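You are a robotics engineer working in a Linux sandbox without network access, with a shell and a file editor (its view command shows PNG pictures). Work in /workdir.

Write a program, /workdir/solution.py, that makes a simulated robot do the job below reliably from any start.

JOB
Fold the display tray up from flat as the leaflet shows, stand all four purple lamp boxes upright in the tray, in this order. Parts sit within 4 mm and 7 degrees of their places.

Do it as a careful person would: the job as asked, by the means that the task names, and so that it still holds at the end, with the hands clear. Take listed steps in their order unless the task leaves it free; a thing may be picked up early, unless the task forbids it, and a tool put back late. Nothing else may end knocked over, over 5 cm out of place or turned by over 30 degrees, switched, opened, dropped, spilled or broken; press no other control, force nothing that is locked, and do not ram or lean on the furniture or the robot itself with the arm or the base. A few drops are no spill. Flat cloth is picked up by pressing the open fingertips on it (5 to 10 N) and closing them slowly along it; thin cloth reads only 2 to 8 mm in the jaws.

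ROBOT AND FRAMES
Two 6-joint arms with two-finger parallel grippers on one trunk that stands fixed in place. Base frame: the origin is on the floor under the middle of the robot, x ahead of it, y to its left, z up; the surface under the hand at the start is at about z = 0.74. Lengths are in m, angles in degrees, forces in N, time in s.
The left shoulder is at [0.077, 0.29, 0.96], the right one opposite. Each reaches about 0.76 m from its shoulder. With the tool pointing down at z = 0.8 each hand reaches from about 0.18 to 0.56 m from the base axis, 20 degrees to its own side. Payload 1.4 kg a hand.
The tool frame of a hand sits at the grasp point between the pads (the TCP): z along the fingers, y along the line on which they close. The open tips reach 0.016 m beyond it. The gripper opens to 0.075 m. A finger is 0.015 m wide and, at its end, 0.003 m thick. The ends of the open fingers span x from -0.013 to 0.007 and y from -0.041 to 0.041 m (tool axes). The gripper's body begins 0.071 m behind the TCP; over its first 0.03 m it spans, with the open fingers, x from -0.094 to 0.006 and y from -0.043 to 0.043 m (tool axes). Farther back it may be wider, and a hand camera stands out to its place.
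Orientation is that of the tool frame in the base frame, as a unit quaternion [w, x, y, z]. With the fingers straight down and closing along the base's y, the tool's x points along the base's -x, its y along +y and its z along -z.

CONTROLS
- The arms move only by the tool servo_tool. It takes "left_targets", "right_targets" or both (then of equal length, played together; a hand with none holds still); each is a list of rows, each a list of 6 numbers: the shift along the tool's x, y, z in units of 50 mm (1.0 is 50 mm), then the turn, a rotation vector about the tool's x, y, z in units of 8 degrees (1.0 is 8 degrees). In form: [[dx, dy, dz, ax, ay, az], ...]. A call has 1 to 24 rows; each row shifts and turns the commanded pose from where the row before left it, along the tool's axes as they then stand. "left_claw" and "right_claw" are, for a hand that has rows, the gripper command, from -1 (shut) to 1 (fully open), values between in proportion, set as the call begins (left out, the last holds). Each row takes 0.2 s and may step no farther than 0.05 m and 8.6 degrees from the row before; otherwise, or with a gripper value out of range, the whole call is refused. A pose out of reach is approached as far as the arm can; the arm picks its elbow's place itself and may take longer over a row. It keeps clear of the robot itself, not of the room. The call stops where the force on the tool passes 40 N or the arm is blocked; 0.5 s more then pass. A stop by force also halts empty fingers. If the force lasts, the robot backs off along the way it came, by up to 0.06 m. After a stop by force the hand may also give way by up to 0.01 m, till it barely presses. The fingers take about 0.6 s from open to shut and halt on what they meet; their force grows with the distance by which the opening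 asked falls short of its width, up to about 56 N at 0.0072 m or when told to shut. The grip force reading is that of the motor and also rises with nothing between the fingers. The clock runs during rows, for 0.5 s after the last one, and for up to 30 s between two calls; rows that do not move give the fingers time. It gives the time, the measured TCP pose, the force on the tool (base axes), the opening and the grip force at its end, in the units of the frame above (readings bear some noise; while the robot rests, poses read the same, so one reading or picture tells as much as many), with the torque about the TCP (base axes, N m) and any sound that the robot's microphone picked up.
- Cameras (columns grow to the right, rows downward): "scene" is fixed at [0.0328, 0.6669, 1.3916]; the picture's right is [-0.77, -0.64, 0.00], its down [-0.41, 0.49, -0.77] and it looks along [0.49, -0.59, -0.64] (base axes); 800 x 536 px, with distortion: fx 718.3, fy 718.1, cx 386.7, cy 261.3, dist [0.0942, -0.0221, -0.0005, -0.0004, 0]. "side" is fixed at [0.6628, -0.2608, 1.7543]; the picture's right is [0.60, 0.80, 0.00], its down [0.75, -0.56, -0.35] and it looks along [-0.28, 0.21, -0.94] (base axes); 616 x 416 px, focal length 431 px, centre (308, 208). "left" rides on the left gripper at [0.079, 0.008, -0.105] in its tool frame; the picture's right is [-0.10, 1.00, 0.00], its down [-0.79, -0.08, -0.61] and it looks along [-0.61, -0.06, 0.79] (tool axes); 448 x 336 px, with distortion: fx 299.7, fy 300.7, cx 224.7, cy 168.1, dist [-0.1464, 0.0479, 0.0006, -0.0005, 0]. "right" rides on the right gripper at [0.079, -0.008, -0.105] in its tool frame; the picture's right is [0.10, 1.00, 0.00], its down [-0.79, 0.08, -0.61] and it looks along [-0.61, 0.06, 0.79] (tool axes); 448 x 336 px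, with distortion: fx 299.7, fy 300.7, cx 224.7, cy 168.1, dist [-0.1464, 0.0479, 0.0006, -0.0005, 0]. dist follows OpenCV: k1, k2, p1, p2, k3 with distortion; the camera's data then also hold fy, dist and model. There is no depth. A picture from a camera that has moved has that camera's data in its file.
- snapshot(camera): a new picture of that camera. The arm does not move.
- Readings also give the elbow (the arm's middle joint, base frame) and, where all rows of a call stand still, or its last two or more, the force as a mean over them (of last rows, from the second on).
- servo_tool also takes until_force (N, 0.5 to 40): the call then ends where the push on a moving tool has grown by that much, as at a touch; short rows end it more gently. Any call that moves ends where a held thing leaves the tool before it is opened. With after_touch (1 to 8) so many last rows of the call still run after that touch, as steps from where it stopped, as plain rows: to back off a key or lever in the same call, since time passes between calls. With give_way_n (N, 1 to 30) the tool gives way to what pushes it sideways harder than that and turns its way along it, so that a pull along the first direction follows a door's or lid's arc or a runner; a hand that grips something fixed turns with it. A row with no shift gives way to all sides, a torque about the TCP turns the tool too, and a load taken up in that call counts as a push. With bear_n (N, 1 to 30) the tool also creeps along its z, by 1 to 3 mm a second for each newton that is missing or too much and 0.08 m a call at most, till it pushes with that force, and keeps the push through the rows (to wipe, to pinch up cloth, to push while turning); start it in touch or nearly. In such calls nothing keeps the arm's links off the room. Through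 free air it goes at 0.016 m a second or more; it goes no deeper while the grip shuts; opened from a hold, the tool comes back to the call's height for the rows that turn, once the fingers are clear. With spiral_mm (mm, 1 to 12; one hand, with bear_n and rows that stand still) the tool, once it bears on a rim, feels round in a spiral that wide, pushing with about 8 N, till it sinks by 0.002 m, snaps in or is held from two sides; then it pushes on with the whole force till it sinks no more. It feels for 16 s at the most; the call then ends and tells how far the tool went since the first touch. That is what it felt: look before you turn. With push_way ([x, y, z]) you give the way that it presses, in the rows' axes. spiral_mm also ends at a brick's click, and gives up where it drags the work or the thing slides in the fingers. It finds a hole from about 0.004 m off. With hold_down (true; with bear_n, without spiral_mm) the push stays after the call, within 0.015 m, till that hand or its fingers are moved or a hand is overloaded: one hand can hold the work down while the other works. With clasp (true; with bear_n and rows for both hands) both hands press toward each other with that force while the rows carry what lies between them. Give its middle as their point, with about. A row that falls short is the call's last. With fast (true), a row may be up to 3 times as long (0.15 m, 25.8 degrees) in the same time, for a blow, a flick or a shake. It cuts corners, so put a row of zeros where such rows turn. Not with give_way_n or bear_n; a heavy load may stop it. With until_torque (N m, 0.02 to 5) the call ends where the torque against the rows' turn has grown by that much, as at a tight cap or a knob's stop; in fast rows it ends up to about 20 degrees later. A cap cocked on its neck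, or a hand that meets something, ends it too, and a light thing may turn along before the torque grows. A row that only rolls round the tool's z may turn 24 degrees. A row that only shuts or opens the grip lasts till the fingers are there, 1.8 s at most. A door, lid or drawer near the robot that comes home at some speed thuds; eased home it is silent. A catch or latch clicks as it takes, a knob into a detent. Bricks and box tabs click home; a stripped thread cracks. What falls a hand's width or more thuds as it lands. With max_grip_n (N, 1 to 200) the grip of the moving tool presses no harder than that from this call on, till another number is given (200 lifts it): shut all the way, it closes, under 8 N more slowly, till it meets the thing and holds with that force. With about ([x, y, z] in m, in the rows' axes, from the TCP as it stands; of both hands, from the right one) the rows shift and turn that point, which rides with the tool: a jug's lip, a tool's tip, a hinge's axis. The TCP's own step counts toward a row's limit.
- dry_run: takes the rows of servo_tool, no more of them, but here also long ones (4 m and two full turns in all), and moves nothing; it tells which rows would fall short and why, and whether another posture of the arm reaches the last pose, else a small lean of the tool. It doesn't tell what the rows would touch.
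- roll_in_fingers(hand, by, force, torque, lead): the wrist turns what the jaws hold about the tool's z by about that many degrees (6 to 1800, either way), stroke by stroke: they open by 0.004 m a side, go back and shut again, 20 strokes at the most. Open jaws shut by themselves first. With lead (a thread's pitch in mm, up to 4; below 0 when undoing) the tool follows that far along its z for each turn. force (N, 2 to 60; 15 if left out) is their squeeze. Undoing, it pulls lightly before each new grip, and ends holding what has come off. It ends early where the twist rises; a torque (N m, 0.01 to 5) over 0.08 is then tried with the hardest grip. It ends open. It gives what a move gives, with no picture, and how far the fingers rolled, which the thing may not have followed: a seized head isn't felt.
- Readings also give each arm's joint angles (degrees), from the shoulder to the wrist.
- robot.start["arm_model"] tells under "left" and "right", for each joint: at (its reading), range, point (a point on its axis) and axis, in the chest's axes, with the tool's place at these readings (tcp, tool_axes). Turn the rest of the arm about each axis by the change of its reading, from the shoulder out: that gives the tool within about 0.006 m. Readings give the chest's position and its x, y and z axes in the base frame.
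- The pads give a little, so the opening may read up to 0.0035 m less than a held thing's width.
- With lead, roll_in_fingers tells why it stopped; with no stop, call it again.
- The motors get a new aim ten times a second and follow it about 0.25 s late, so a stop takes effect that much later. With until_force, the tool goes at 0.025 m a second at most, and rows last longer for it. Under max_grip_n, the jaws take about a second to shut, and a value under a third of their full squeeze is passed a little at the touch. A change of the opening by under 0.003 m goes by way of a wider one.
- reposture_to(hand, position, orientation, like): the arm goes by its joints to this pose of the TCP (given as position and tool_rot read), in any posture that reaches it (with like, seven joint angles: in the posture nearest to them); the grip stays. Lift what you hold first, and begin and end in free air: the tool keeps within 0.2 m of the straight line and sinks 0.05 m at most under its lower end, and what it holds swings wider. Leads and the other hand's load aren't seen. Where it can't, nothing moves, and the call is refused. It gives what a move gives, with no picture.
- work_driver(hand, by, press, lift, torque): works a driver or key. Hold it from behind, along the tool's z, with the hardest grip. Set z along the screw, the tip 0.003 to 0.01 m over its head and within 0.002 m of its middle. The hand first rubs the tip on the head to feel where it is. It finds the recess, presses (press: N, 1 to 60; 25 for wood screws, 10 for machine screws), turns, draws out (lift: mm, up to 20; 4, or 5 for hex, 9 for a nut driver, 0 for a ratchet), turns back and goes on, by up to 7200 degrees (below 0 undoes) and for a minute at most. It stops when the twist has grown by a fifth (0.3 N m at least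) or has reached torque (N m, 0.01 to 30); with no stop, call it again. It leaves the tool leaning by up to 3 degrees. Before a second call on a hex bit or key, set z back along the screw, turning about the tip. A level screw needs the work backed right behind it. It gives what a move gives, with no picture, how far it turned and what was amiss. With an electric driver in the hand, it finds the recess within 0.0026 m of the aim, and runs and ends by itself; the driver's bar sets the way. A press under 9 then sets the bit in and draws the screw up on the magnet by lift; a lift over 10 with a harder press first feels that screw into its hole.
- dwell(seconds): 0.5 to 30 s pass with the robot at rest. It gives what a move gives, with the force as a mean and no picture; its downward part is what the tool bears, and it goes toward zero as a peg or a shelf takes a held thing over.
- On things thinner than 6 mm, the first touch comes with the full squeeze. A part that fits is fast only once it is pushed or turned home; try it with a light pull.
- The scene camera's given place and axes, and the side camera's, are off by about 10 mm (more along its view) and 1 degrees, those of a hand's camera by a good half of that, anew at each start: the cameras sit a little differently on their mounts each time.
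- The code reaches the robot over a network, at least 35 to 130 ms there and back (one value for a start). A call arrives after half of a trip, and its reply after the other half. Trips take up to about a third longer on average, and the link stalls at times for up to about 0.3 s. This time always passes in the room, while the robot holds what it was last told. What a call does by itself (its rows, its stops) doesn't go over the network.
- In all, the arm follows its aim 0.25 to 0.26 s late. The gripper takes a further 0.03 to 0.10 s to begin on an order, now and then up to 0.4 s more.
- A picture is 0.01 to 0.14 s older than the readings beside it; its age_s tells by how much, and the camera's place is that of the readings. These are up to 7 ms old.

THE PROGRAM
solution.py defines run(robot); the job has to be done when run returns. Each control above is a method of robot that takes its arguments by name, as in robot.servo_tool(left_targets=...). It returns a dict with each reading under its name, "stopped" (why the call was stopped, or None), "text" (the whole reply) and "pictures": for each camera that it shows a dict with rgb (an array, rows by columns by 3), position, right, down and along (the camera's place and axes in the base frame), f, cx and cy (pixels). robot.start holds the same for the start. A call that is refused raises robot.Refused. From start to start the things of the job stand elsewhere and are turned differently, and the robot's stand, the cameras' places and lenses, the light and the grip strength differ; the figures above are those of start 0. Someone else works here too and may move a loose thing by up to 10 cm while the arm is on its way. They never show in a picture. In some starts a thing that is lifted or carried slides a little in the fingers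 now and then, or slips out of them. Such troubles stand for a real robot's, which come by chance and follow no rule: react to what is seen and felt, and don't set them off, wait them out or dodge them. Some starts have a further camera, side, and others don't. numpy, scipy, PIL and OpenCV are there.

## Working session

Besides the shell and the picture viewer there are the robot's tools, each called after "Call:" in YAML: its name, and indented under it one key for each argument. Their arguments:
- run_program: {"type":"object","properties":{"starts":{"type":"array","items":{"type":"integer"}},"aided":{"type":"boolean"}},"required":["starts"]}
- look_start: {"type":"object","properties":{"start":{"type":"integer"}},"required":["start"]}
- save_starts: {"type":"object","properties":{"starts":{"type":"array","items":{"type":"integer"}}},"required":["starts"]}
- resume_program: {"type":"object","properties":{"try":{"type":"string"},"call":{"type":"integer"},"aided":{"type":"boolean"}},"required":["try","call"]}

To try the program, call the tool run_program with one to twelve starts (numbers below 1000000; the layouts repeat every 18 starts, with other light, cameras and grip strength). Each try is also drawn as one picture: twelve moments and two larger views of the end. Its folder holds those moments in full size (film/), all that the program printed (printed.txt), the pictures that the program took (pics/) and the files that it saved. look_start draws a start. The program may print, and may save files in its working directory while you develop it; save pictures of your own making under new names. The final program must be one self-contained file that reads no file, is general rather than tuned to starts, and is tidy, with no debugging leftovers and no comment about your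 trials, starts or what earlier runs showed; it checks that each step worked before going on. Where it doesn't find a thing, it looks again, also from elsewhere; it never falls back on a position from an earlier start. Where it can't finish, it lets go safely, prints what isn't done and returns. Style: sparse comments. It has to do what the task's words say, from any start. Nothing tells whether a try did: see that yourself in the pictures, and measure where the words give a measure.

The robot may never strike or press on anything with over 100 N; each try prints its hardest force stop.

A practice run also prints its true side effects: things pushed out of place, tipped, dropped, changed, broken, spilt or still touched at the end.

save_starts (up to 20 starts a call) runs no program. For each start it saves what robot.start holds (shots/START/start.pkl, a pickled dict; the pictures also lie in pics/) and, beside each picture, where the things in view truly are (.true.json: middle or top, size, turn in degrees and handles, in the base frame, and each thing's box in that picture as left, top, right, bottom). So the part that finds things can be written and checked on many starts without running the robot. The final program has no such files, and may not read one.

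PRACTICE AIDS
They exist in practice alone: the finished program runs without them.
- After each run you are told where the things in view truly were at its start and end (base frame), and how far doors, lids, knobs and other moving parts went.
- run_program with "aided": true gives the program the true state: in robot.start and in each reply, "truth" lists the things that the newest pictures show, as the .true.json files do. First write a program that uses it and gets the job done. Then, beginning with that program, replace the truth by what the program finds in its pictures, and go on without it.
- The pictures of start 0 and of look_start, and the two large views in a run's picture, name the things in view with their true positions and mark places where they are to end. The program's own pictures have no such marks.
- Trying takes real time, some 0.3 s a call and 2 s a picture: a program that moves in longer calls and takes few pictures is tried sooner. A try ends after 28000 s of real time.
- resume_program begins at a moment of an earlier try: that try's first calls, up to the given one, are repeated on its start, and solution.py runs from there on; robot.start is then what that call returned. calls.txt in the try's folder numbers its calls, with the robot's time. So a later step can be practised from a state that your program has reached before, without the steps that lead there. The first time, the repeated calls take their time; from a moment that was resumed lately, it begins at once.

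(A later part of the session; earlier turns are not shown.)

```bash
cd /workdir/src; cat s1_arm.py
```

```text
"""Folds the display tray as the leaflet shows, then stands the four lamp boxes in it."""
from itertools import product

import cv2
import numpy as np
from scipy.optimize import least_squares
from scipy.spatial.transform import Rotation

TABLE = 0.74
OPEN = 0.075
UP = np.array([0.0, 0.0, 1.0])
TIP = np.array([0.0, 0.0, 0.016])
WRIST = np.array([-0.0442, 0.0, -0.1663])
UPPER_ARM, FOREARM, CUFF, ELBOW_BEND, STRETCH = 0.264, 0.2523, 0.074, 13.76, 0.5145
JOINT_LIMITS = np.array([140, 115, 172, 86.5, 86.5, 116])
STIFFNESS = np.array([80, 80, 80, 10, 10, 10])


class Unfinished(Exception):
    pass


# ---------------------------------------------------------------- geometry

def turn(x=0, y=0, z=0):
    return cv2.Rodrigues(np.radians([x, y, z]))[0]


def angles(R):
    return np.degrees(Rotation.from_matrix(R).as_rotvec())


def down(yaw=0, lean=0):
    """Fingers down, the hand leaning toward its camera's side."""
    return turn(z=yaw) @ np.diag([-1.0, 1, -1]) @ turn(y=-lean)


def length(v):
    return np.linalg.norm(v, axis=-1)


def above(xy, height):
    return np.array([xy[0], xy[1], TABLE + height])


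def placed(points, place):
    """From the frame of a thing at place (x, y, yaw) on the table to the base frame."""
    return points @ turn(z=place[2]).T + above(place, 0)


def local(xy, place):
    return (xy - place[:2]) @ turn(z=place[2])[:2, :2]


def outside(xy, place, half):
    """The distance from a rectangle on the table, below zero inside it."""
    d = np.abs(local(xy, place)) - half
    return length(np.maximum(d, 0)) + np.minimum(d.max(-1), 0)


def bearing(side, xy):
    return np.degrees(np.arctan2(xy[1] - 0.3 * side, xy[0] - 0.06))


def solve(side, pose):
    """The six joint angles for a pose of the tool, and how far the arm must stretch for it."""
    p, R = pose
    w = p + R @ WRIST - [0.06, 0.3 * side, 0.96]
    az = np.arctan2(w[1], w[0])
    out, across = np.array([np.cos(az), np.sin(az), 0]), np.array([-np.sin(az), np.cos(az), 0])
    pitch = np.arctan2(R[:, 2] @ out, -R[2, 2])
    r, h = w @ out - 0.02 - CUFF * np.sin(pitch), w[2] + CUFF * np.cos(pitch)
    a, b, d = UPPER_ARM, FOREARM, np.clip(np.hypot(r, h), 0.05, STRETCH)
    shoulder = np.pi / 2 - np.arctan2(h, r) - np.arccos((a * a + d * d - b * b) / (2 * a * d))
    elbow = np.pi + np.radians(ELBOW_BEND) - np.arccos((a * a + b * b - d * d) / (2 * a * b))
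    x0 = -out * np.cos(pitch) - UP * np.sin(pitch)
    roll = np.arctan2(-x0 @ R[:, 1], x0 @ R[:, 0])
    q = [az, shoulder, elbow, np.pi - pitch - shoulder - elbow, np.arcsin(R[:, 2] @ across), roll]
    return np.degrees(q), np.hypot(r, h)


def slack(side, pose):
    """Roughly how many degrees the arm has to spare in this pose."""
    q, stretch = solve(side, pose)
    return min((STRETCH - stretch) * 400, *(JOINT_LIMITS - np.abs(q)))


def chain(side, q):
    """The tool's pose, and each joint's axis with a point on it."""
    az, shoulder, elbow, wrist, yaw, roll = np.radians(q)
    out, across = np.array([np.cos(az), np.sin(az), 0]), np.array([-np.sin(az), np.cos(az), 0])

    def ray(a):
        return out * np.sin(a) + UP * np.cos(a)

    cuff, ahead = ray(shoulder + elbow + wrist), ray(shoulder + elbow + wrist - np.pi / 2)
    links = [[0.06, 0.3 * side, 0.96], 0.02 * out, UPPER_ARM * ray(shoulder),
             FOREARM * ray(shoulder + elbow - np.radians(ELBOW_BEND)), CUFF * cuff, np.zeros(3)]
    points = np.cumsum(links, axis=0)
    z, y = cuff * np.cos(yaw) + across * np.sin(yaw), across * np.cos(yaw) - cuff * np.sin(yaw)
    R = np.array([y * np.sin(roll) - ahead * np.cos(roll), y * np.cos(roll) + ahead * np.sin(roll), z]).T
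    return (points[-1] - R @ WRIST, R), np.array([UP, across, across, across, ahead, z]), points


def forward(side, q):
    return chain(side, q)[0]


# ---------------------------------------------------------------- moving

class Rig:
    def __init__(self, robot):
        self.robot, self.last, self.clicks = robot, robot.start, 0
        self.hands = self.left, self.right = Hand(self, "left", 1), Hand(self, "right", -1)

    def call(self, control, **args):
        self.last = getattr(self.robot, control)(**args)
        self.clicks += "click" in str(self.last.get("heard", ""))
        trace_reply(self)  #D

    def play(self, ways, width=None, step=0.04, wait=0, **args):
        """Moves the hands together through their poses; False if they didn't get to the end."""
        rows = {hand: hand.rows(way, step) for hand, way in ways.items()}
        count = max(1, wait + max(map(len, rows.values())))
        for first in range(0, count, 24):
            for hand, own in rows.items():
                args[hand.name + "_targets"] = (own + [[0.0] * 6] * count)[first:min(first + 24, count)]
                if width is not None:
                    args[hand.name + "_claw"] = float(np.clip(2 * width / OPEN - 1, -1, 1))
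            self.call("servo_tool", **args)
            stopped = self.last["stopped"]
            if stopped or any("as far as" in key or "short" in key for key in self.last):
                for hand in self.hands if stopped else rows:
                    hand.aim, hand.in_step = hand.reading, False
                return False
        return True

    def travel(self, goals, height=0.13, **args):
        """Takes the hands through free air, their tips this high on the way."""
        self.play({hand: hand.route(goal, height) for hand, goal in goals.items()}, **args)
        for hand, goal in goals.items():
            if not hand.in_step:
                hand.regain(goal)

    def dwell(self, seconds):
        self.call("dwell", seconds=seconds)


class Hand:
    """One arm. Poses are true ones; the joints' errors found by its camera are taken off each command."""

    def __init__(self, rig, name, side):
        self.rig, self.name, self.side = rig, name, side
        self.errors, self.mount = np.zeros(9), None
        self.aim, self.in_step = self.reading, False

    @property
    def reading(self):
        w, *v = self.rig.last[self.name + "_tool_rot"]
        return np.array(self.rig.last[self.name + "_position"], float), Rotation.from_quat([*v, w]).as_matrix()

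    @property
    def pose(self):
        return forward(self.side, solve(self.side, self.reading)[0] + self.errors[:6])

    @property
    def width(self):
        return self.rig.last[self.name + "_grip_width"]

    @property
    def other(self):
        return self.rig.right if self.side > 0 else self.rig.left

    def command(self, pose):
        q = solve(self.side, pose)[0] - self.errors[:6]
        return forward(self.side, np.clip(q, -JOINT_LIMITS, JOINT_LIMITS))

    def at(self, point, R, force=(0, 0, 0), spot=TIP):
        """The pose to ask for so that this spot of the tool is at the point and pushes with the force."""
        trace_reach(self, point, R, spot)  #D
        q = solve(self.side, (point - R @ spot, R))[0]
        _, axes, pivots = chain(self.side, q)
        return forward(self.side, q + np.degrees(np.cross(axes, point - pivots) @ force / STIFFNESS))

    def rows(self, way, step):
        rows = []
        for goal in way:
            (p, R), self.aim = self.aim, self.command(goal)
            shift, swing = self.aim[0] - p, angles(R.T @ self.aim[1])
            n = max(1, int(np.ceil(max(length(shift) / step, length(swing) / 8))))
            for _ in range(n):
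                rows.append(np.r_[R.T @ shift / n / 0.05, swing / n / 8].tolist())
                R = R @ turn(*swing / n)
        return rows

    def clears_trunk(self, *way):
        rows, (p, R) = [], self.aim
        for q, Q in map(self.command, way):
            rows.append(np.r_[R.T @ (q - p) / 0.05, angles(R.T @ Q) / 8].tolist())
            p, R = q, Q
        text = self.rig.robot.dry_run(**{self.name + "_targets": rows})["text"]
        trace_dry(text)  #D
        return "body" not in text

    def route(self, goal, height):
        ends = [(p + UP * max(0, TABLE + height - (p + R @ TIP)[2]), R) for p, R in (self.pose, goal)]
        qa, qb = (solve(self.side, end)[0] for end in ends)
        shares = np.linspace(0, 1, 2 + int(np.abs(qb - qa).max() / 22))
        return [(ends[0][0] * (1 - t) + ends[1][0] * t, forward(self.side, qa * (1 - t) + qb * t)[1])
                for t in shares] + [goal]

    def regain(self, goal):
        """After a stop the commanded pose is only roughly known; a move by joints sets it anew."""
        p, R = self.command(goal)
        x, y, z, w = Rotation.from_matrix(R).as_quat().tolist()
        try:
            self.rig.call("reposture_to", hand=self.name, position=p.tolist(), orientation=[w, x, y, z])
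            self.aim, self.in_step = (p, R), True
        except self.rig.robot.Refused:
            trace("REFUSED reposture", self.name, p)  #D
            self.go(goal)

    def go(self, *way, **args):
        return self.rig.play({self: way}, **args)

    def travel(self, goal, height=0.13, **args):
        self.rig.travel({self: goal}, height, **args)

    def rest(self):
        goal = np.array([0.28, 0.36 * self.side, TABLE + 0.22]), down(-45 * self.side)
        if length(self.pose[0] - goal[0]) > 0.03:
            self.travel(goal)

    def view(self):
        return View(self.rig.robot.snapshot(camera=self.name)["pictures"][self.name], self)


class Work:
    """A hand in the tray's frame, which is mirrored for the right hand so that +y is its own end."""

    def __init__(self, hand, place):
        self.hand, self.origin = hand, above(place, 0)
        self.mirror = np.diag([1.0, hand.side, 1.0])
        self.axes = turn(z=place[2]) @ self.mirror

    def at(self, point, R, force=(0, 0, 0), spot=TIP):
        return self.hand.at(self.origin + self.axes @ point, self.axes @ R @ self.mirror,
                            self.axes @ force, self.mirror @ spot)

    def point(self, spot=TIP):
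        p, R = self.hand.pose
        return self.axes.T @ (p + R @ self.mirror @ spot - self.origin)

    def rot(self):
        return self.axes.T @ self.hand.pose[1] @ self.mirror

    def load(self):
        last, name = self.hand.rig.last, self.hand.name
        force = last.get(name + "_mean force", last[name + "_wrist_force"])
        return self.axes.T @ force, self.hand.side * self.axes.T @ last[name + "_moment"]
```

```bash
cd /workdir/src; cat s2_see.py
```

```text
# ---------------------------------------------------------------- pictures

FINGER_END = np.array([0.007, 0.0, 0.016])


class View:
    """An undistorted picture of a hand camera, with what its colours stand for."""

    def __init__(self, picture, hand):
        rgb, pad = np.asarray(picture["rgb"]), 20
        h, w = rgb.shape[:2]
        self.focal = np.array([picture["f"], picture.get("fy", picture["f"])], np.float32)
        self.centre = np.array([picture["cx"] + pad, picture["cy"] + pad], np.float32)
        before, after = (np.vstack([np.c_[np.diag(self.focal), self.centre - d], UP]) for d in (pad, 0))
        u, v = cv2.initUndistortRectifyMap(before, np.array(picture.get("dist", [0] * 5), float), None, after,
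                                           (w + 2 * pad, h + 2 * pad), cv2.CV_32FC1)
        valid = (u > 0.5) & (u < w - 1.5) & (v > 0.5) & (v < h - 1.5)
        rgb = cv2.remap(rgb, u, v, cv2.INTER_LINEAR, borderMode=cv2.BORDER_REPLICATE).astype(np.float32)
        r, g, b = cv2.split(cv2.GaussianBlur(rgb, (0, 0), 0.7))
        self.valid, self.red, self.light, self.tint = valid.astype(np.float32), r, g, g - r
        self.green = (g - r) / (g + r + 12)
        self.table = self.valid * (self.green > 0.18) * (g > 70)
        self.purple = self.valid * (b > 1.15 * (g + 8)) * (r > 0.85 * g)
        self.card = self.valid * (self.green < 0.12) * (g > 75) * (1 - self.purple) - self.table
        self.brown = self.valid * (r - b) / (r + b + 30)
        p, R = hand.reading
        self.hand, self.q = hand, solve(hand.side, (p, R))[0]
        axes = Rotation.from_matrix(np.array([picture["right"], picture["down"], picture["along"]]).T).as_matrix()
        self.given_mount = R.T @ (picture["position"] - p), R.T @ axes
        self.settle()

    def camera(self, errors):
        p, R = forward(self.hand.side, self.q + errors[:6])
        place, axes = self.hand.mount or self.given_mount
        tilt = turn(*errors[6:])
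        return p + R @ (FINGER_END + tilt @ (place - FINGER_END)), R @ tilt @ axes

    def settle(self):
        self.p, self.R = self.camera(self.hand.errors)

    def pixel(self, seen):
        return seen[..., :2] / np.maximum(seen[..., 2:], 0.02) * self.focal + self.centre

    def project(self, points, camera=None):
        p, R = camera or (self.p, self.R)
        return self.pixel((points - p) @ R)

    def at(self, image, points):
        return sample(image, self.project(points))

    def search(self, image, points, weights, place, span, step, turns):
        """The place near the given one at which a thing's weighted points score best in the image."""
        nx, ny = np.round(np.broadcast_to(span, 2) / step).astype(int)
        shifts = step * np.array(list(product(range(-nx, nx + 1), range(-ny, ny + 1), [0])), float)
        moved, best = (shifts @ self.R).astype(np.float32), (-np.inf, place)
        for d in turns:
            seen = ((placed(points, place + UP * d) - self.p) @ self.R).astype(np.float32)
            scores = sample(image, self.pixel(seen + moved[:, None])) @ weights
            if scores.max() > best[0]:
                best = scores.max(), place + shifts[scores.argmax()] + UP * d
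        return best

    def edges(self, at, normal, reach):
        """Where, along each normal, card gives way to green."""
        steps = np.arange(-reach - 4, reach + 4.5, 0.5)
        line, side = at[:, None] + steps[:, None] * normal[:, None], normal[:, None, ::-1] * (1, -1)
        tint, red, green, valid = (sum(sample(image, line + d * side) for d in (-1.5, 0, 1.5)) / 3
                                   for image in (self.tint, self.red, self.green, self.valid))
        rise = tint[:, 10:-6] - tint[:, 6:-10]
        good = ((green[:, 14:-2] > 0.14) & (green[:, 2:-14] < 0.55 * green[:, 14:-2])
                & (np.maximum(red[:, :-16], red[:, 4:-12]) > red[:, 14:-2] + 30)
                & (valid[:, :-16] + valid[:, 16:] > 1.99))
        a, b, c = rise[:, :-2], rise[:, 1:-1], rise[:, 2:]
        score = b * (good[:, 1:-1] & (b >= a) & (b > c) & (b > 12)) * (1 - 0.6 * np.abs(steps[9:-9]) / reach)
        best = np.arange(len(at)), score.argmax(1)
        return score[best] > 0, steps[9:-9][best[1]] + (0.25 * (a - c) / np.minimum(a - 2 * b + c, -1e-6))[best]


def sample(image, uv):
    flat = np.atleast_2d(uv[..., 0]).astype(np.float32), np.atleast_2d(uv[..., 1]).astype(np.float32)
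    return cv2.remap(image, *flat, cv2.INTER_LINEAR).reshape(uv.shape[:-1])


def find_mount(views):
    """Where the camera truly sits on the hand, from the open fingertips: they are dark in all pictures."""
    light = np.max([np.minimum(v.light / np.percentile(v.light, 60), 1) for v in views], axis=0)
    view, (place, axes) = views[0], views[0].given_mount
    tips, found = FINGER_END + np.outer([-1, 1], [0, OPEN / 2 + 0.0015, 0]), []
    for u, v in np.round(view.project(tips, (place, axes))).astype(int):
        patch = cv2.resize(light[v - 50:v + 70, u - 50:u + 50], None, fx=4, fy=4)
        dark = patch < (np.percentile(patch, 4) + np.median(patch[:40])) / 2
        count, labels, stats, _ = cv2.connectedComponentsWithStats(dark.astype(np.uint8))
        if count < 2 or stats[1:, 4].max() < 500:
            return None
        rows, cols = np.nonzero(labels == 1 + stats[1:, 4].argmax())
        top = np.sort(rows)[30]
        found.append([u - 50 + (cols[rows < top + 16].mean() - 1.5) / 4, v - 50 + (top - 1.5) / 4])

    def mount(x):
        return place + x[:3] / 1000, axes @ turn(z=x[3])

    x = least_squares(lambda x: np.r_[(view.project(tips, mount(x)) - found).ravel(), x[3] * 0.8], np.zeros(4)).x
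    trace("mount", view.hand.name, x)  #D
    return mount(x) if length(x[:3]) < 40 else None


# ---------------------------------------------------------------- the tray

CARD, CREASE, WALL_EDGE = 0.003, 0.0466, 0.0994
EAR_HINGE, END, EAR_END, FLAP_EDGE = 0.1224, 0.1257, 0.1647, 0.237
FRONT, BACK = -1, 1


def panels():
    """Each panel: its parent, a point and the axis of its crease, and its outline on the flat blank."""
    def band(x0, y0, x1, y1):
        return np.array([(x0, y0), (x1, y1), (-x1, y1), (-x0, y0)])

    wall = np.array([(CREASE, -EAR_HINGE), (WALL_EDGE, -EAR_HINGE), (WALL_EDGE, EAR_HINGE), (CREASE, EAR_HINGE)])
    ear = np.array([(0.0495, EAR_HINGE), (0.0969, EAR_HINGE), (0.0969, 0.1389),
                    (0.0816, EAR_END), (0.0535, EAR_END), (0.0495, 0.1595)])
    table = {("floor",): (None, (0, 0), (0, 0), band(CREASE, -END, CREASE, END))}
    for k in (FRONT, BACK):
        table["wall", k] = ("floor",), (k * CREASE, 0), (0, -k), wall * (k, 1)
        for j in (1, -1):
            table["ear", k, j] = ("wall", k), (0, j * EAR_HINGE), (j, 0), ear * (k, j)
    for j in (1, -1):
        table["outer", j] = ("floor",), (0, j * END), (j, 0), band(0.0479, END, 0.0479, 0.1795) * (1, j)
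        table["top", j] = ("outer", j), (0, j * 0.1788), (j, 0), band(0.0436, 0.1788, 0.0436, 0.1857) * (1, j)
        table["inner", j] = ("top", j), (0, j * 0.1857), (j, 0), band(0.0436, 0.1857, 0.0407, FLAP_EDGE) * (1, j)
    return table


class Shape:
    """The tray as thin prisms on hinges, with points along all their edges."""

    def __init__(self):
        self.panels = panels()
        self.names = list(self.panels)
        self.planes, edges = [], []
        for n, (*_, ring) in enumerate(self.panels.values()):
            planes = [(0, 0, -1, 0), (0, 0, 1, CARD)]
            for a, b in zip(ring, np.roll(ring, -1, axis=0)):
                along, count = (b - a) / length(b - a), int(length(b - a) / 0.005)
                out = along[::-1] * (1, -1)
                out *= np.sign(out @ (a - ring.mean(axis=0)))
                planes.append((*out, 0, out @ a))
                edges += [(n, *(a + (b - a) * (i + 0.5) / count), z, *along, 0)
                          for i in range(count) for z in (0, CARD)]
            self.planes.append(np.array(planes))
        edges = np.array(edges)
        self.owner, self.spots, self.ways = edges[:, 0].astype(int), edges[:, 1:4], edges[:, 4:]

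    def frames(self, folds):
        frames = {None: (np.eye(3), np.zeros(3))}
        for (name, (parent, point, axis, _)), angle in zip(self.panels.items(), [0, *folds]):
            (R, t), hinge, c = frames[parent], turn(*np.multiply(axis, angle)), np.array([*point, CARD / 2])
            frames[name] = R @ hinge, t + R @ (c - hinge @ c)
        return (np.array([frames[name][i] for name in self.names]) for i in (0, 1))

    def points(self, folds, which=slice(None)):
        """The edge points, and the way that their edges run."""
        R, t = (part[self.owner[which]] for part in self.frames(folds))
        return np.einsum("nij,nj->ni", R, self.spots[which]) + t, np.einsum("nij,nj->ni", R, self.ways[which])

    def cast(self, folds, eye, through):
        """Which panel's bare card each ray meets first; -1 for the table and the long walls' green print."""
        nearest, met = np.full(len(through), np.inf), np.full(len(through), -1)
        for n, (R, t, planes) in enumerate(zip(*self.frames(folds), self.planes)):
            closing = (through - eye) @ R @ planes[:, :3].T + 1e-12
            far = (planes[:, 3] - planes[:, :3] @ R.T @ (eye - t)) / closing
            entry = np.where(closing < 0, far, -np.inf)
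            first = entry.max(axis=1)
            hit = (first < np.where(closing > 0, far, np.inf).min(axis=1)) & (first < nearest) & (first > 0)
            printed = (entry.argmax(axis=1) == 0) & (self.names[n][0] == "wall")
            nearest[hit], met[hit] = first[hit], np.where(printed, -1, n)[hit]
        return met

    def outline(self, folds, eye):
        """The edge points that show against green from the eye, and their outward normals."""
        points, ways = self.points(folds)
        normals = np.cross(ways, points - eye)
        normals /= length(normals)[:, None]
        a, b = (self.cast(folds, eye, points + d * normals) for d in (0.0004, -0.0004))
        which = np.nonzero((a == self.owner) & (b < 0) | (b == self.owner) & (a < 0))[0]
        normals = normals[which] * np.where(a[which] < 0, 1, -1)[:, None]
        clear = self.cast(folds, eye, points[which] + 0.004 * normals) < 0
        return which[clear], points[which[clear]], normals[clear]


class Tray:
    """What is known of the tray's place and creases. The arms' errors are estimated along with them."""
    PLACE, FOLDS = slice(18, 21), slice(21, None)

    def __init__(self, hands):
        self.shape = Shape()
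        self.state = np.zeros(33)
        self.doubt = np.diag(np.array([0.7, 0.6, 0.7, 1.5, 1.3, 1.3, 0.6, 0.6, 0.6] * 2 + [0.1, 0.1, 20] + [0.3] * 12) ** 2)
        self.slots = {hand: np.arange(9) + 9 * i for i, hand in enumerate(hands)}

    @property
    def place(self):
        return self.state[self.PLACE].copy()

    def index(self, name):
        return 20 + self.shape.names.index(name)

    def angle(self, *name):
        return self.state[self.index(name)]

    def expect(self, name, angle, spread=5):
        i = self.index(name)
        self.doubt[i] = self.doubt[:, i] = 0
        self.state[i], self.doubt[i, i] = angle, spread ** 2

    def touched(self, spread=0.01):
        self.doubt[self.PLACE, self.PLACE] += np.diag(np.square([spread, spread, spread * 300]))

    def eye(self, view, place):
        return (view.p - above(place, 0)) @ turn(z=place[2])

    def match(self, view, state, span, step, turns, eye=None):
        """The place near that of the state at which the outline has card inside it and green outside."""
        place = state[self.PLACE]
        _, points, normals = self.shape.outline(state[self.FOLDS], self.eye(view, place) if eye is None else eye)
        every = 3 if step > 0.006 else 1
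        points, normals = points[::every], normals[::every] * 0.8 * step
        weights = np.repeat([every, -every], len(points)).astype(np.float32)
        return view.search(view.card, np.vstack([points - normals, points + normals]), weights, place, span, step, turns)

    def discover(self, view):
        state = self.state.copy()
        state[self.PLACE] = 0.46, 0, 0
        return self.match(view, state, (0.2, 0.32), 0.012, np.arange(-90, 90, 6), eye=5 * UP)

    def observe(self, view, unsure=(), span=0.13):
        """Takes in a picture; False if the tray doesn't show in it. The unsure creases may have any angle."""
        guess = self.state.copy()
        guess[self.PLACE] = self.match(view, guess, span, 0.009, np.arange(-6, 7) * 4)[1]
        for name in unsure:
            trials = []
            for guess[self.index(name)] in range(0, 101, 5):
                trials.append((*self.match(view, guess, 0.01, 0.005, (-2, 0, 2)), guess[self.index(name)]))
            _, guess[self.PLACE], guess[self.index(name)] = max(trials, key=lambda trial: trial[0])
            self.expect(name, guess[self.index(name)])
        guess[self.PLACE] = self.match(view, guess, 0.009, 0.003, np.arange(-3, 4))[1]
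        own = self.slots[view.hand]
        self.doubt[own[:6], own[:6]] += np.square([0.05, 0.08, 0.08, 0.2, 0.2, 0.2])
        for moved in (0.001, 0.05):
            self.touched(moved)
            state, doubt, surprise, hits, share = self.fit(view, guess)
            if surprise < 20:
                break
        trace_fit(self, view, state, surprise, hits, share, moved)  #D
        if hits < 40 or share < 0.55 or surprise > 60:
            return False
        self.state, self.doubt = state, doubt
        for hand, slots in self.slots.items():
            hand.errors = state[slots]
        view.settle()
        return True

    def fit(self, view, state):
        """An iterated Kalman step that lays the outline on the edges in the picture."""
        own, root = self.slots[view.hand], np.linalg.cholesky(self.doubt)
        nudges = np.diag(np.r_[[0.01] * 18, 1e-5, 1e-5, [0.01] * 13])
        for reach in (10, 6, 4, 3):
            camera, place = view.camera(state[own]), state[self.PLACE]
            which, points, normals = self.shape.outline(state[self.FOLDS], self.eye(view, place))
            at = view.project(placed(points, place), camera)
            way = view.project(placed(points + 1e-4 * self.shape.points(state[self.FOLDS], which)[1], place), camera) - at
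            normal = way[:, ::-1] * (1, -1) / length(way)[:, None]
            normal *= np.sign((normal * (view.project(placed(points + 1e-3 * normals, place), camera) - at)).sum(1))[:, None]
            found, shift = view.edges(at, normal, reach)
            if found.sum() < 20:
                return state, self.doubt, 0, 0, 0
            shown = (np.abs(sample(view.card, at + 4 * normal)) > 0.9) & (np.abs(sample(view.card, at - 4 * normal)) > 0.9)
            which, normal = which[found], normal[found]
            goal = (at[found] * normal).sum(1) + shift[found] - 0.4

            def miss(x):
                edge = placed(self.shape.points(x[self.FOLDS], which)[0], x[self.PLACE])
                return (view.project(edge, view.camera(x[own])) * normal).sum(1) - goal

            left, slopes = miss(state), np.zeros((len(which), len(state)))
            for i in (*own, *range(18, len(state))):
                slopes[:, i] = (miss(state + nudges[i]) - left) / nudges[i, i]
            prior, slopes, residual = left + slopes @ (self.state - state), slopes @ root, left
            for _ in range(6):
                weights = 0.4 / (1 + (5 * residual / reach) ** 2) / max(1, reach / 4) ** 2
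                inverse = np.linalg.inv(slopes.T * weights @ slopes + np.eye(len(state)))
                change = -inverse @ (slopes.T * weights @ prior)
                residual = prior + slopes @ change
            state = self.state + root @ change
        hits = np.abs(residual) < 1.5
        view.debug = at, shown, found, residual  #D
        return state, root @ inverse @ root.T, change @ change, hits.sum(), hits[shown[found]].sum() / max(1, shown.sum())
```

```bash
cd /workdir/src; cat s3_room.py
```

```text
# ---------------------------------------------------------------- the table and the boxes

SIDE, TALL, GRIP_DEPTH = 0.054, 0.097, 0.018
CELL = 0.005
GRID = np.stack(np.meshgrid(np.arange(0.1, 0.8, CELL), np.arange(-0.7, 0.7, CELL), indexing="ij"), axis=-1)


def level(xy, height):
    return np.concatenate([xy, np.full_like(xy[..., :1], TABLE + height)], axis=-1)


def cell(image, xy):
    return sample(np.float32(image), ((xy - GRID[0, 0]) / CELL)[..., ::-1])


def locate_boxes(views, count, known=()):
    """Roughly where boxes stand: columns that show purple in some pictures and green in none."""
    purple, found = [view.purple.copy() for view in views], list(known)
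    block = np.array(list(product((-0.045, 0.045), (-0.045, 0.045), (-0.005, TALL + 0.015))))
    columns = [[view.project(level(GRID, z)) for z in (0.012, 0.035, 0.06, 0.085)] for view in views]
    shown = sum(sample(np.abs(view.card) + view.purple, uv) for view, own in zip(views, columns) for uv in own)
    against = sum(sample(view.table + 0.3 * (view.card > 0), uv) for view, own in zip(views, columns) for uv in own)
    while len(found) < len(known) + count:
        for (view, mask), box in product(zip(views, purple), found):
            corners = placed(block, box)
            if ((corners - view.p) @ view.R)[:, 2].min() > 0.03:
                cv2.fillConvexPoly(mask, cv2.convexHull(view.project(corners).astype(np.int32)), 0)
        votes = sum(sample(mask, uv) for mask, own in zip(purple, columns) for uv in own)
        score = cv2.blur(np.float32((votes - against) / (shown + 3)), (7, 7))
        trace("box score %.2f" % score.max(), GRID.reshape(-1, 2)[score.argmax()])  #D
        if score.max() < 0.1:
            break
        found.append(np.r_[GRID.reshape(-1, 2)[score.argmax()], 0])
    return found[len(known):]


def find_face(view, near, span, height=TALL, half=(SIDE / 2, SIDE / 2), turns=np.arange(0, 90, 7.5)):
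    """A box's upper face, a purple patch of known size: how well it shows (0 to 1), and its place."""
    ring = np.array([p for t in np.linspace(-0.85, 0.85, 10) for s in (-1, 1) for p in ((t, s), (s, t))])
    weights = np.repeat(np.float32([1, -1]) / len(ring), len(ring))

    def points(margin):
        return np.vstack([np.c_[ring * np.add(half, d), np.full(len(ring), height)] for d in (-margin, margin)])

    score, near = view.search(view.purple, points(0.003), weights, near, span, 0.003, turns)
    soft = cv2.GaussianBlur(view.purple, (0, 0), 1.5)
    return score, view.search(soft, points(0.0015), weights, near, 0.004, 0.0007, np.arange(-6, 6.1, 1.5))[1]


def grip_pose(box, yaw, lean, lift=0.0, back=0.0):
    """The hand on an upright box, or drawn back from it along the fingers."""
    R = down(yaw, lean)
    return above(box, TALL - GRIP_DEPTH + lift) - back * R[:, 2], R


def grip_slack(side, xy, yaw, lean):
    return min(slack(side, grip_pose(xy, yaw, lean, lift=0.012)), slack(side, grip_pose(xy, yaw, lean, back=0.06)))


class Bench:
    """Where the table has been seen free, and where the boxes stand that are not yet in the tray."""

    def __init__(self):
        self.seen, self.boxes = np.zeros(GRID.shape[:2], bool), []

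    def note(self, view):
        self.seen |= (view.at(view.table, level(GRID, 0)) > 0.9) & (length(GRID - view.p[:2]) < 0.55)

    def front_edge(self):
        middle = self.seen[:, np.abs(GRID[0, :, 1]) < 0.25].mean(axis=1)
        return GRID[np.argmax(middle > 0.4 * middle.max()), 0, 0]

    def room(self, tray_place):
        """How far each cell is from anything that is not table: its edges, the leaflet, what is still unseen."""
        free = self.seen | (outside(GRID, tray_place, (WALL_EDGE, FLAP_EDGE)) < 0.015)
        for box in self.boxes:
            free |= length(GRID - box[:2]) < 0.045
        free = cv2.morphologyEx(np.uint8(free), cv2.MORPH_CLOSE, np.ones((5, 5)))
        return cv2.distanceTransform(np.pad(free, 1), cv2.DIST_L2, 5)[1:-1, 1:-1] * CELL

    def distance(self, xy, but=None):
        return np.min([length(xy - box[:2]) for box in self.boxes if box is not but] + [length(xy) + 1], axis=0)

    def crowding(self, box, xy, yaw, lean):
        """How far the open fingers or the camera would reach into other boxes."""
        p, R = grip_pose(xy, yaw, lean)
        parts = [(p + R @ [x, y, 0], 0.008) for x in (-0.015, 0.005) for y in (-0.046, 0.046)]
        for spot, size in (([0.079, 0, -0.105], 0.03), ([-0.07, 0.02, -0.095], 0.035), ([-0.07, -0.02, -0.095], 0.035)):
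            parts += [(p + R @ spot, size)] * int((p + R @ spot)[2] < TABLE + TALL + size)
        return max(0, *(0.038 + size - self.distance(point[:2], box) for point, size in parts))

    def lane(self, box, goal, tray_place, tray_height):
        """A low way for a carried box, straight or by one turning point, and how high it must be lifted."""
        vias = np.vstack([(box[:2] + goal) / 2, GRID[::6, ::6].reshape(-1, 2)])
        t = np.linspace(0, 1, 16)[:, None, None]
        lanes = np.concatenate([box[:2] + t * (vias - box[:2]), vias + t * (goal - vias)])
        heights = np.maximum((self.distance(lanes, box) < 0.088) * (TALL + 0.006),
                             (outside(lanes, tray_place, (CREASE, END)) < 0.045) * tray_height).max(axis=0)
        astray = np.maximum(0, 0.045 - cell(self.room(tray_place), lanes)).mean(axis=0)
        best = np.argmin(length(vias - box[:2]) + length(vias - goal) + 4 * heights + 100 * astray)
        return [vias[best], goal], heights[best] + 0.014


class Carrier:
    """One hand taking up one upright box, and carrying it."""

    def __init__(self, bench, box, hand, yaw, lean):
        self.bench, self.box, self.hand, self.yaw, self.lean = bench, box, hand, yaw, lean
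        self.offset, self.sight = np.zeros(3), None

    def pose(self, xy, yaw, lift):
        p, R = grip_pose(xy, yaw, self.lean, lift)
        return p + turn(z=yaw) @ self.offset, R

    def holds(self):
        return abs(self.hand.width - SIDE) < 0.006

    def take(self):
        hand, goal = self.hand, grip_pose(self.box, self.yaw, self.lean)
        hand.go(goal, step=0.015, wait=1)
        if length(hand.pose[0] - goal[0]) < 0.012:
            hand.go(width=0, wait=5, max_grip_n=25)
            if self.holds():
                score, place = find_face(hand.view(), self.box, 0.016)
                p, R = hand.pose
                if score > 0.3:
                    self.box[:] = place
                self.offset = turn(z=-self.yaw) @ (p - grip_pose(self.box, self.yaw, self.lean)[0])
                self.sight = self.glance()
                trace("took", self.box, score, self.offset * 1000, hand.width)  #D
                return True
        self.leave()
        return False

    def glance(self):
        view = self.hand.view()
        top = np.array(list(product((-0.04, 0.04), (-0.04, 0.04), [TALL])))
        p, R = self.hand.pose
        held = grip_pose((0, 0), 0, self.lean)
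        seen = view.project(p + (top + TABLE * UP - held[0] - self.offset) @ held[1] @ R.T)
        window = cv2.fillConvexPoly(np.zeros_like(view.purple), cv2.convexHull(seen.astype(np.int32)), 1)
        return window * view.purple

    def slid(self):
        if not self.holds():
            return True
        now = self.glance()
        overlap = (now * self.sight).sum() / max(1, np.maximum(now, self.sight).sum())
        trace("overlap %.2f" % overlap)  #D
        return overlap < 0.8

    def carry(self, lane, height, yaw):
        """Follows the lane; the box's place is kept up to date in case it gets away."""
        stops = np.array([self.box[:2], *lane])
        gone = np.r_[0, np.cumsum(length(np.diff(stops, axis=0)) + 1e-6)]
        shares = np.union1d(np.linspace(0, 1, 7), gone / gone[-1])
        way = [self.pose([np.interp(t * gone[-1], gone, c) for c in stops.T], self.yaw + t * (yaw - self.yaw), height)
               for t in shares]
        done = self.hand.go(*way, step=0.025, wait=1)
        self.box[:], self.yaw = (*self.position()[:2], yaw), yaw
        return done and self.holds()

    def position(self):
        """The middle of the held box's foot."""
        p, R = self.hand.pose
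        held = grip_pose((0, 0), 0, self.lean)
        return p + R @ held[1].T @ (TABLE * UP - held[0] - self.offset)

    def set_down(self, xy, floor=0.0):
        if self.holds():
            self.hand.go(self.pose(xy, self.yaw, floor + 0.008), step=0.02)
            self.hand.go(self.pose(xy, self.yaw, floor - 0.004), step=0.006, wait=1)
            self.box[:2] = self.position()[:2]
        self.leave()

    def leave(self):
        self.hand.go(width=OPEN, wait=3, max_grip_n=200)
        p, R = self.hand.pose
        self.hand.go((p - 0.06 * R[:, 2] + 0.015 * UP, R), step=0.02)
```

```bash
cd /workdir/src; cat s4_fold.py
```

```text
# ---------------------------------------------------------------- folding

def blank_sides(start, goal):
    """For each end of the blank, the side from which it must be pushed."""
    ahead, spin = local(goal[:2], np.r_[start[:2], (start[2] + goal[2]) / 2])[0], np.radians(goal[2] - start[2])
    return {side: BACK if ahead < side * spin * 0.075 else FRONT for side in (1, -1)}


def push_blank(rig, start, goal):
    """Slides the blank with a fingertip in a notch at each end, between flap and ear."""
    sides, sideways, rots = blank_sides(start, goal), local(goal[:2], start)[1], {}

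    def notch(hand, place, gap=0.0):
        finger = np.abs(turn(z=place[2]).T @ rots.get(hand, down()))[:2, :2] @ [0.0075, 0.003]
        x, y = np.array([0.047, EAR_END + 0.006 * (sideways * hand.side > 0)]) + finger + gap
        return placed(np.array([x * sides[hand.side], y * hand.side, 0]), place)

    def stage(place, force, gap=0.0, lift=0.0, sliding=0.0):
        poses = {}
        for hand in rig.hands:
            way = notch(hand, goal) - notch(hand, start)
            push = force * (sliding * way / max(length(way), 0.02) - UP)
            poses[hand] = hand.at(notch(hand, place, gap) + lift * UP + lag[hand], rots[hand], push)
        return poses

    def play(*stages, **args):
        rig.play({hand: [poses[hand] for poses in stages] for hand in rig.hands}, **args)

    lag = {hand: np.zeros(3) for hand in rig.hands}
    for hand in rig.hands:
        ends = [notch(hand, place) + 0.03 * UP for place in (start, goal)]
        rots[hand] = max((down(bearing(hand.side, sum(ends) / 2), lean) for lean in range(0, 55, 5)),
                         key=lambda R: min(4, *(slack(hand.side, (end - R @ TIP, R)) for end in ends)))
    rig.travel(stage(start, 0, 0.008, 0.02), width=0, max_grip_n=200)
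    play(stage(start, 0, 0.008), stage(start, 4, 0.008), step=0.008)
    trace_drag(rig, {hand: notch(hand, start, 0.008) for hand in rig.hands}, [angles(R @ down().T) for R in rots.values()], sides)  #D
    play(*[stage(place, 4, sliding=0.7) for place in np.linspace(start, goal, 6)], step=0.012, wait=1)
    trace_drag(rig, {hand: notch(hand, goal) for hand in rig.hands})  #D
    for hand in rig.hands:
        p, R = hand.pose
        lag[hand] = np.clip(notch(hand, goal) - p - R @ TIP, -0.02, 0.02) * [1, 1, 0]
    play(stage(goal, 4, sliding=0.7), wait=1)
    trace_drag(rig, {hand: notch(hand, goal) for hand in rig.hands})  #D
    lag = {hand: np.zeros(3) for hand in rig.hands}
    play(stage(goal, 2, 0.004), stage(goal, 0, 0.008, 0.015), stage(goal, 0, 0.008, 0.09), step=0.02)


class LongWall:
    """Raises the front or the back wall with the left hand."""
    ALONG = 0.09

    def __init__(self, hand, k):
        self.hand, self.k, self.level, self.work = hand, k, 0.0, None
        self.crease = np.array([k * CREASE, self.ALONG, CARD / 2])

    def rot(self, lean):
        return turn(y=-self.k * lean) @ down(-90, 25 if self.k == FRONT else 10)

    def lean(self):
        return -self.k * angles(self.work.rot() @ self.rot(0).T)[1]

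    def inner_tip(self, width):
        return TIP + [0.004, -self.k * (width / 2 + 0.001), 0]

    def share(self):
        """From -1 with all the push on the outer fingertip to 1 with all on the inner one."""
        force, moment = self.work.load()
        return self.k * moment[1] / max(force[2], 4) / (self.hand.width / 2 + 0.001)

    def raise_from(self, place, angle):
        self.work = Work(self.hand, place)
        if angle < 6:
            self.break_crease()
        elif angle < 55:
            self.scoop()
        else:
            self.overfold(angle)
        self.hand.go(self.work.at(self.work.point() + 0.06 * UP, self.work.rot()))

    def break_crease(self):
        """One fingertip pins the wall's root while the other catches its edge, and the hand rocks it up."""
        hand, work, lean = self.hand, self.work, self.level - 3
        middle = np.array([self.k * 0.072, self.ALONG, 0.002])

        def press(*forces, **args):
            hand.go(*[work.at(middle, self.rot(lean), -f * UP) for f in forces], **args)

        def rock(force, *leans, **args):
            hand.go(*[work.at(root, self.rot(lean + a), -force * UP, tip) for a in leans], **args)

        hand.travel(work.at(middle + 0.02 * UP, self.rot(lean)), 0.09, width=0.066, max_grip_n=200)
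        press(3, step=0.008)
        middle[:2] = work.point()[:2]
        press(6, 9, 12)
        trace_work(work, "land", "lean %.1f sh %.1f" % (self.lean(), self.share()))  #D
        while self.share() < 0 and lean < 8:
            lean += 1.2 if self.share() < -0.7 else 0.6
            press(12)
        self.level = lean
        lean -= 0.4
        press(12, width=0.054)
        trace_work(work, "cl", "level %.1f lean %.1f sh %.1f" % (self.level, self.lean(), self.share()))  #D
        middle[:2] = work.point()[:2]
        press(15, 19, 23)
        while self.share() < 0.7 and lean < self.level + 3:
            lean += 0.5
            press(23)
        hand.go(wait=4, width=0, max_grip_n=14)
        trace_work(work, "sq", "lean %.1f sh %.1f" % (self.lean(), self.share()))  #D
        tip = self.inner_tip(hand.width)
        root = np.r_[work.point(tip)[:2], 0.002]
        rock(22, 3, 9, 16)
        trace_work(work, "rock")  #D
        if hand.width > 0.044:
            rock(19, 24, 32, 39, wait=2)
            trace_work(work, "rock")  #D
            rock(10, 29, 22, 16)
        hand.go(work.at(root + 0.004 * UP, self.rot(lean + 16), spot=tip), width=0.072, wait=1, max_grip_n=200)

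    def scoop(self):
        """The inner fingertip holds the floor down while the outer one closes under the wall."""
        hand, work, R = self.hand, self.work, self.rot(self.level)
        tip, foot = self.inner_tip(0.072), self.crease + [-self.k * 0.011, 0, 0.001]
        hand.travel(work.at(foot + 0.012 * UP, R, spot=tip), 0.09, width=0.072, max_grip_n=200)
        hand.go(work.at(foot + 0.004 * UP, R, spot=tip), *[work.at(foot, R, -f * UP, tip) for f in (3, 6)])
        trace_work(work, "land")  #D
        hand.go(width=0, wait=3)
        trace_work(work, "close")  #D
        if hand.width > 0.001:
            start, crease, flat = self.lean(), self.crease.copy(), hand.width < 0.004
            if flat:
                crease[0] = work.point()[0]
            spot = TIP + work.rot().T @ (crease - work.point())
            top = self.level + 45 if flat else start + 38
            self.swing(crease, spot, start, top, start if flat else top - 18, 3 * flat)
        hand.go(width=0.072, wait=2)

    def overfold(self, angle):
        """Card springs back, so the wall is held well past upright for a while."""
        hand, work, start = self.hand, self.work, self.level + 2.5
        out = max(0.012, 0.053 * np.cos(np.radians(angle)))
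        grip = np.array([self.k * (CREASE + out / 2), self.ALONG, 0.022])
        hand.travel(work.at(grip, self.rot(start)), 0.09, width=out + 0.03, max_grip_n=200)
        hand.go(work.at([self.k * 0.048, *grip[1:]], self.rot(start)), width=0, wait=2)
        trace_work(work, "close")  #D
        if hand.width > 0.001:
            spot = TIP + work.rot().T @ ((self.crease - work.point()) * [0, 1, 1])
            self.swing(self.crease, spot, start, start + 50, start, 20)
        hand.go(width=0.04, wait=2)

    def swing(self, crease, spot, start, top, end, seconds):
        hand, work = self.hand, self.work
        most = 10 if seconds > 10 else 6
        hand.go(*[work.at(crease, self.rot(a), -min(most, 3 + 2 * i) * UP, spot)
                  for i, a in enumerate(np.linspace(start, top, 8))], wait=1)
        if seconds:
            hand.rig.dwell(seconds)
        trace_work(work, "held", "lean %.1f" % self.lean())  #D
        hand.go(*[work.at(crease, self.rot(a), -3 * UP, spot) for a in np.linspace(top, end, 2 + int((top - end) / 8))[1:]])


class Holder:
    """A hand that grips a long wall, keeps it upright and holds the tray down by it."""
    R = down(-90, 20)

    def __init__(self, work, k):
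        self.hand, self.k, self.work, self.pressed = work.hand, k, work, False
        self.grip = np.array([k * CREASE, 0.035, 0.018])

    def take(self, press):
        hand, work = self.hand, self.work
        hand.travel(work.at(self.grip + [self.k * 0.008, 0, 0], self.R), 0.1, width=0.06, max_grip_n=200)
        hand.go(work.at(self.grip, self.R), width=0, wait=2)
        self.grip[2] = work.point()[2]
        if not self.holds():
            return False
        if press:
            hand.go(*self.pressing())
        self.pressed = press
        trace_work(work, "hold")  #D
        return True

    def shift(self, goal):
        start = np.r_[self.work.origin[:2], angles(self.work.axes @ self.work.mirror)[2]]
        way = [Work(self.hand, place).at(self.grip + 0.002 * UP, self.R) for place in np.linspace(start, goal, 5)]
        self.hand.go(*way, step=0.012, wait=1)
        self.work = Work(self.hand, goal)

    def holds(self):
        return 0.001 < self.hand.width < 0.005

    def pressing(self):
        return [self.work.at(self.grip, self.R, -f * UP) for f in (0, 7, 14, 20)]

    def about(self, pivot, swing, force):
        return self.work.at(pivot, swing @ self.R, force * UP, TIP + self.R.T @ (pivot - self.grip))

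    def tip_up(self):
        """Lifts the tray's other end."""
        self.hand.go(*self.pressing()[::-1], self.about(np.array([self.grip[0], END, 0]), turn(x=-8), 2), step=0.01)
        trace_work(self.work, "tilt")  #D

    def release(self, lean=14):
        """Leans the wall in before letting go, so that it springs back to upright."""
        hand, work = self.hand, self.work
        if self.holds():
            crease = np.r_[self.grip[:2], CARD / 2]
            hand.go(*self.pressing()[:0:-1] * self.pressed, self.about(crease, turn(y=-self.k * lean), -5),
                    work.at(self.grip, self.R, -2 * UP))
        hand.go(width=0.045, wait=1)
        hand.go(work.at(self.grip + [0, 0.03, 0.1], self.R))
        trace_work(work, "released")  #D


def sweep_ear(work, k):
    """The shut fingers push an ear round its crease, past square."""
    hand, R, spot = work.hand, down(-90, 35), TIP - [0.011, 0, 0]

    def at(angle, force=0.0, z=0.027, gap=0.0):
        c, s = np.cos(np.radians(angle)), np.sin(np.radians(angle))
        push, touch = np.array([-k * c, -s, 0]), np.array([k * (0.047 - 0.027 * s), EAR_HINGE + 0.027 * c, z])
        return work.at(touch - (abs(c) * 0.009 + s * 0.003 + 0.002 + gap) * push, R, force * push, spot)

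    hand.travel(at(0, gap=0.018), 0.09, width=0, max_grip_n=200)
    hand.go(*[at(a, 1.5 + a / 60) for a in (0, 20, 40, 60, 80, 100, 120, 138)], step=0.012)
    hand.rig.dwell(15)
    trace_work(work, "ear held")  #D
    hand.go(*[at(a) for a in (110, 85, 65)], at(65, z=0.085, gap=0.01), step=0.02)


def roll_end(work, holder):
    """Lifts an end flap, rolls it over the ears and pinches it till its tab clicks."""
    hand, rig, x = work.hand, work.hand.rig, -0.005

    def tilted(lean):
        return turn(x=-lean) @ down()

    def under(angle, lean, force):
        a, e = np.radians([angle, 110 - lean])
        point = [x, END + 0.002 + 0.114 * np.cos(a) - 0.028 * np.cos(e), 0.0015 + 0.114 * np.sin(a) - 0.028 * np.sin(e)]
        return work.at(point, tilted(lean), force * np.array([0, -np.sin(a + 0.6), np.cos(a + 0.6)]))

    def push(y, z, inward, downward):
        return work.at([x, y, z], down(), [0, -inward, -downward], TIP - [0, 0.025, 0])

    def astride(y, z, force):
        return work.at([x, y, z], down(), -force * UP)

    hand.travel(work.at([x, 0.26, 0.09], tilted(25)), width=0, max_grip_n=200)
    hand.go(work.at([x, 0.26, 0.014], tilted(45)))
    holder.tip_up()
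    hand.go(work.at([x, 0.222, 0.014], tilted(45)), step=0.02)
    rig.play({hand: [under(24, 45, 1), under(28, 45, 1), under(32, 44, 1.5), under(36, 42, 1.5)],
              holder.hand: holder.pressing()}, step=0.015)
    trace_work(work, "lift")  #D
    hand.go(under(48, 34, 2), under(60, 24, 2), under(72, 12, 2), step=0.015)
    trace_work(work, "raise")  #D
    hand.go(push(0.14, 0.088, 2, 0), width=0.05, step=0.015)
    for point in ((0.115, 0.088, 3, 0), (0.097, 0.078, 3, 2), (0.086, 0.062, 2, 3), (0.085, 0.045, 0, 4)):
        hand.go(push(*point), step=0.01)
        trace_work(work, "roll")  #D
    clicks = rig.clicks
    for y, z, force, width in ((0.113, 0.028, 4, 0.034), (0.12, 0.02, 4, 0.022), (0.119, 0.02, 6, 0.012),
                               (0.119, 0.02, 6, 0.008), (0.119, 0.02, 6, 0)):
        hand.go(astride(y, z, force), width=width, step=0.01, wait=2 * (width < 0.02))
        trace_work(work, "tuck")  #D
    hand.go(astride(0.119, 0.022, 0), width=0.04, wait=2)
    hand.go(astride(0.119, 0.1, 0))
    trace_work(work, "off")  #D
    return rig.clicks > clicks


def seat_top(work):
    hand, R = work.hand, down(-90)
    hand.travel(work.at([0, 0.124, 0.065], R), 0.09, width=0, max_grip_n=200)
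    hand.go(*[work.at([0, 0.124, 0.055], R, -f * UP) for f in (0, 4, 8, 14, 20)], step=0.008, wait=2)
    trace_work(work, "seat")  #D
    hand.go(work.at([0, 0.124, 0.09], R))
```

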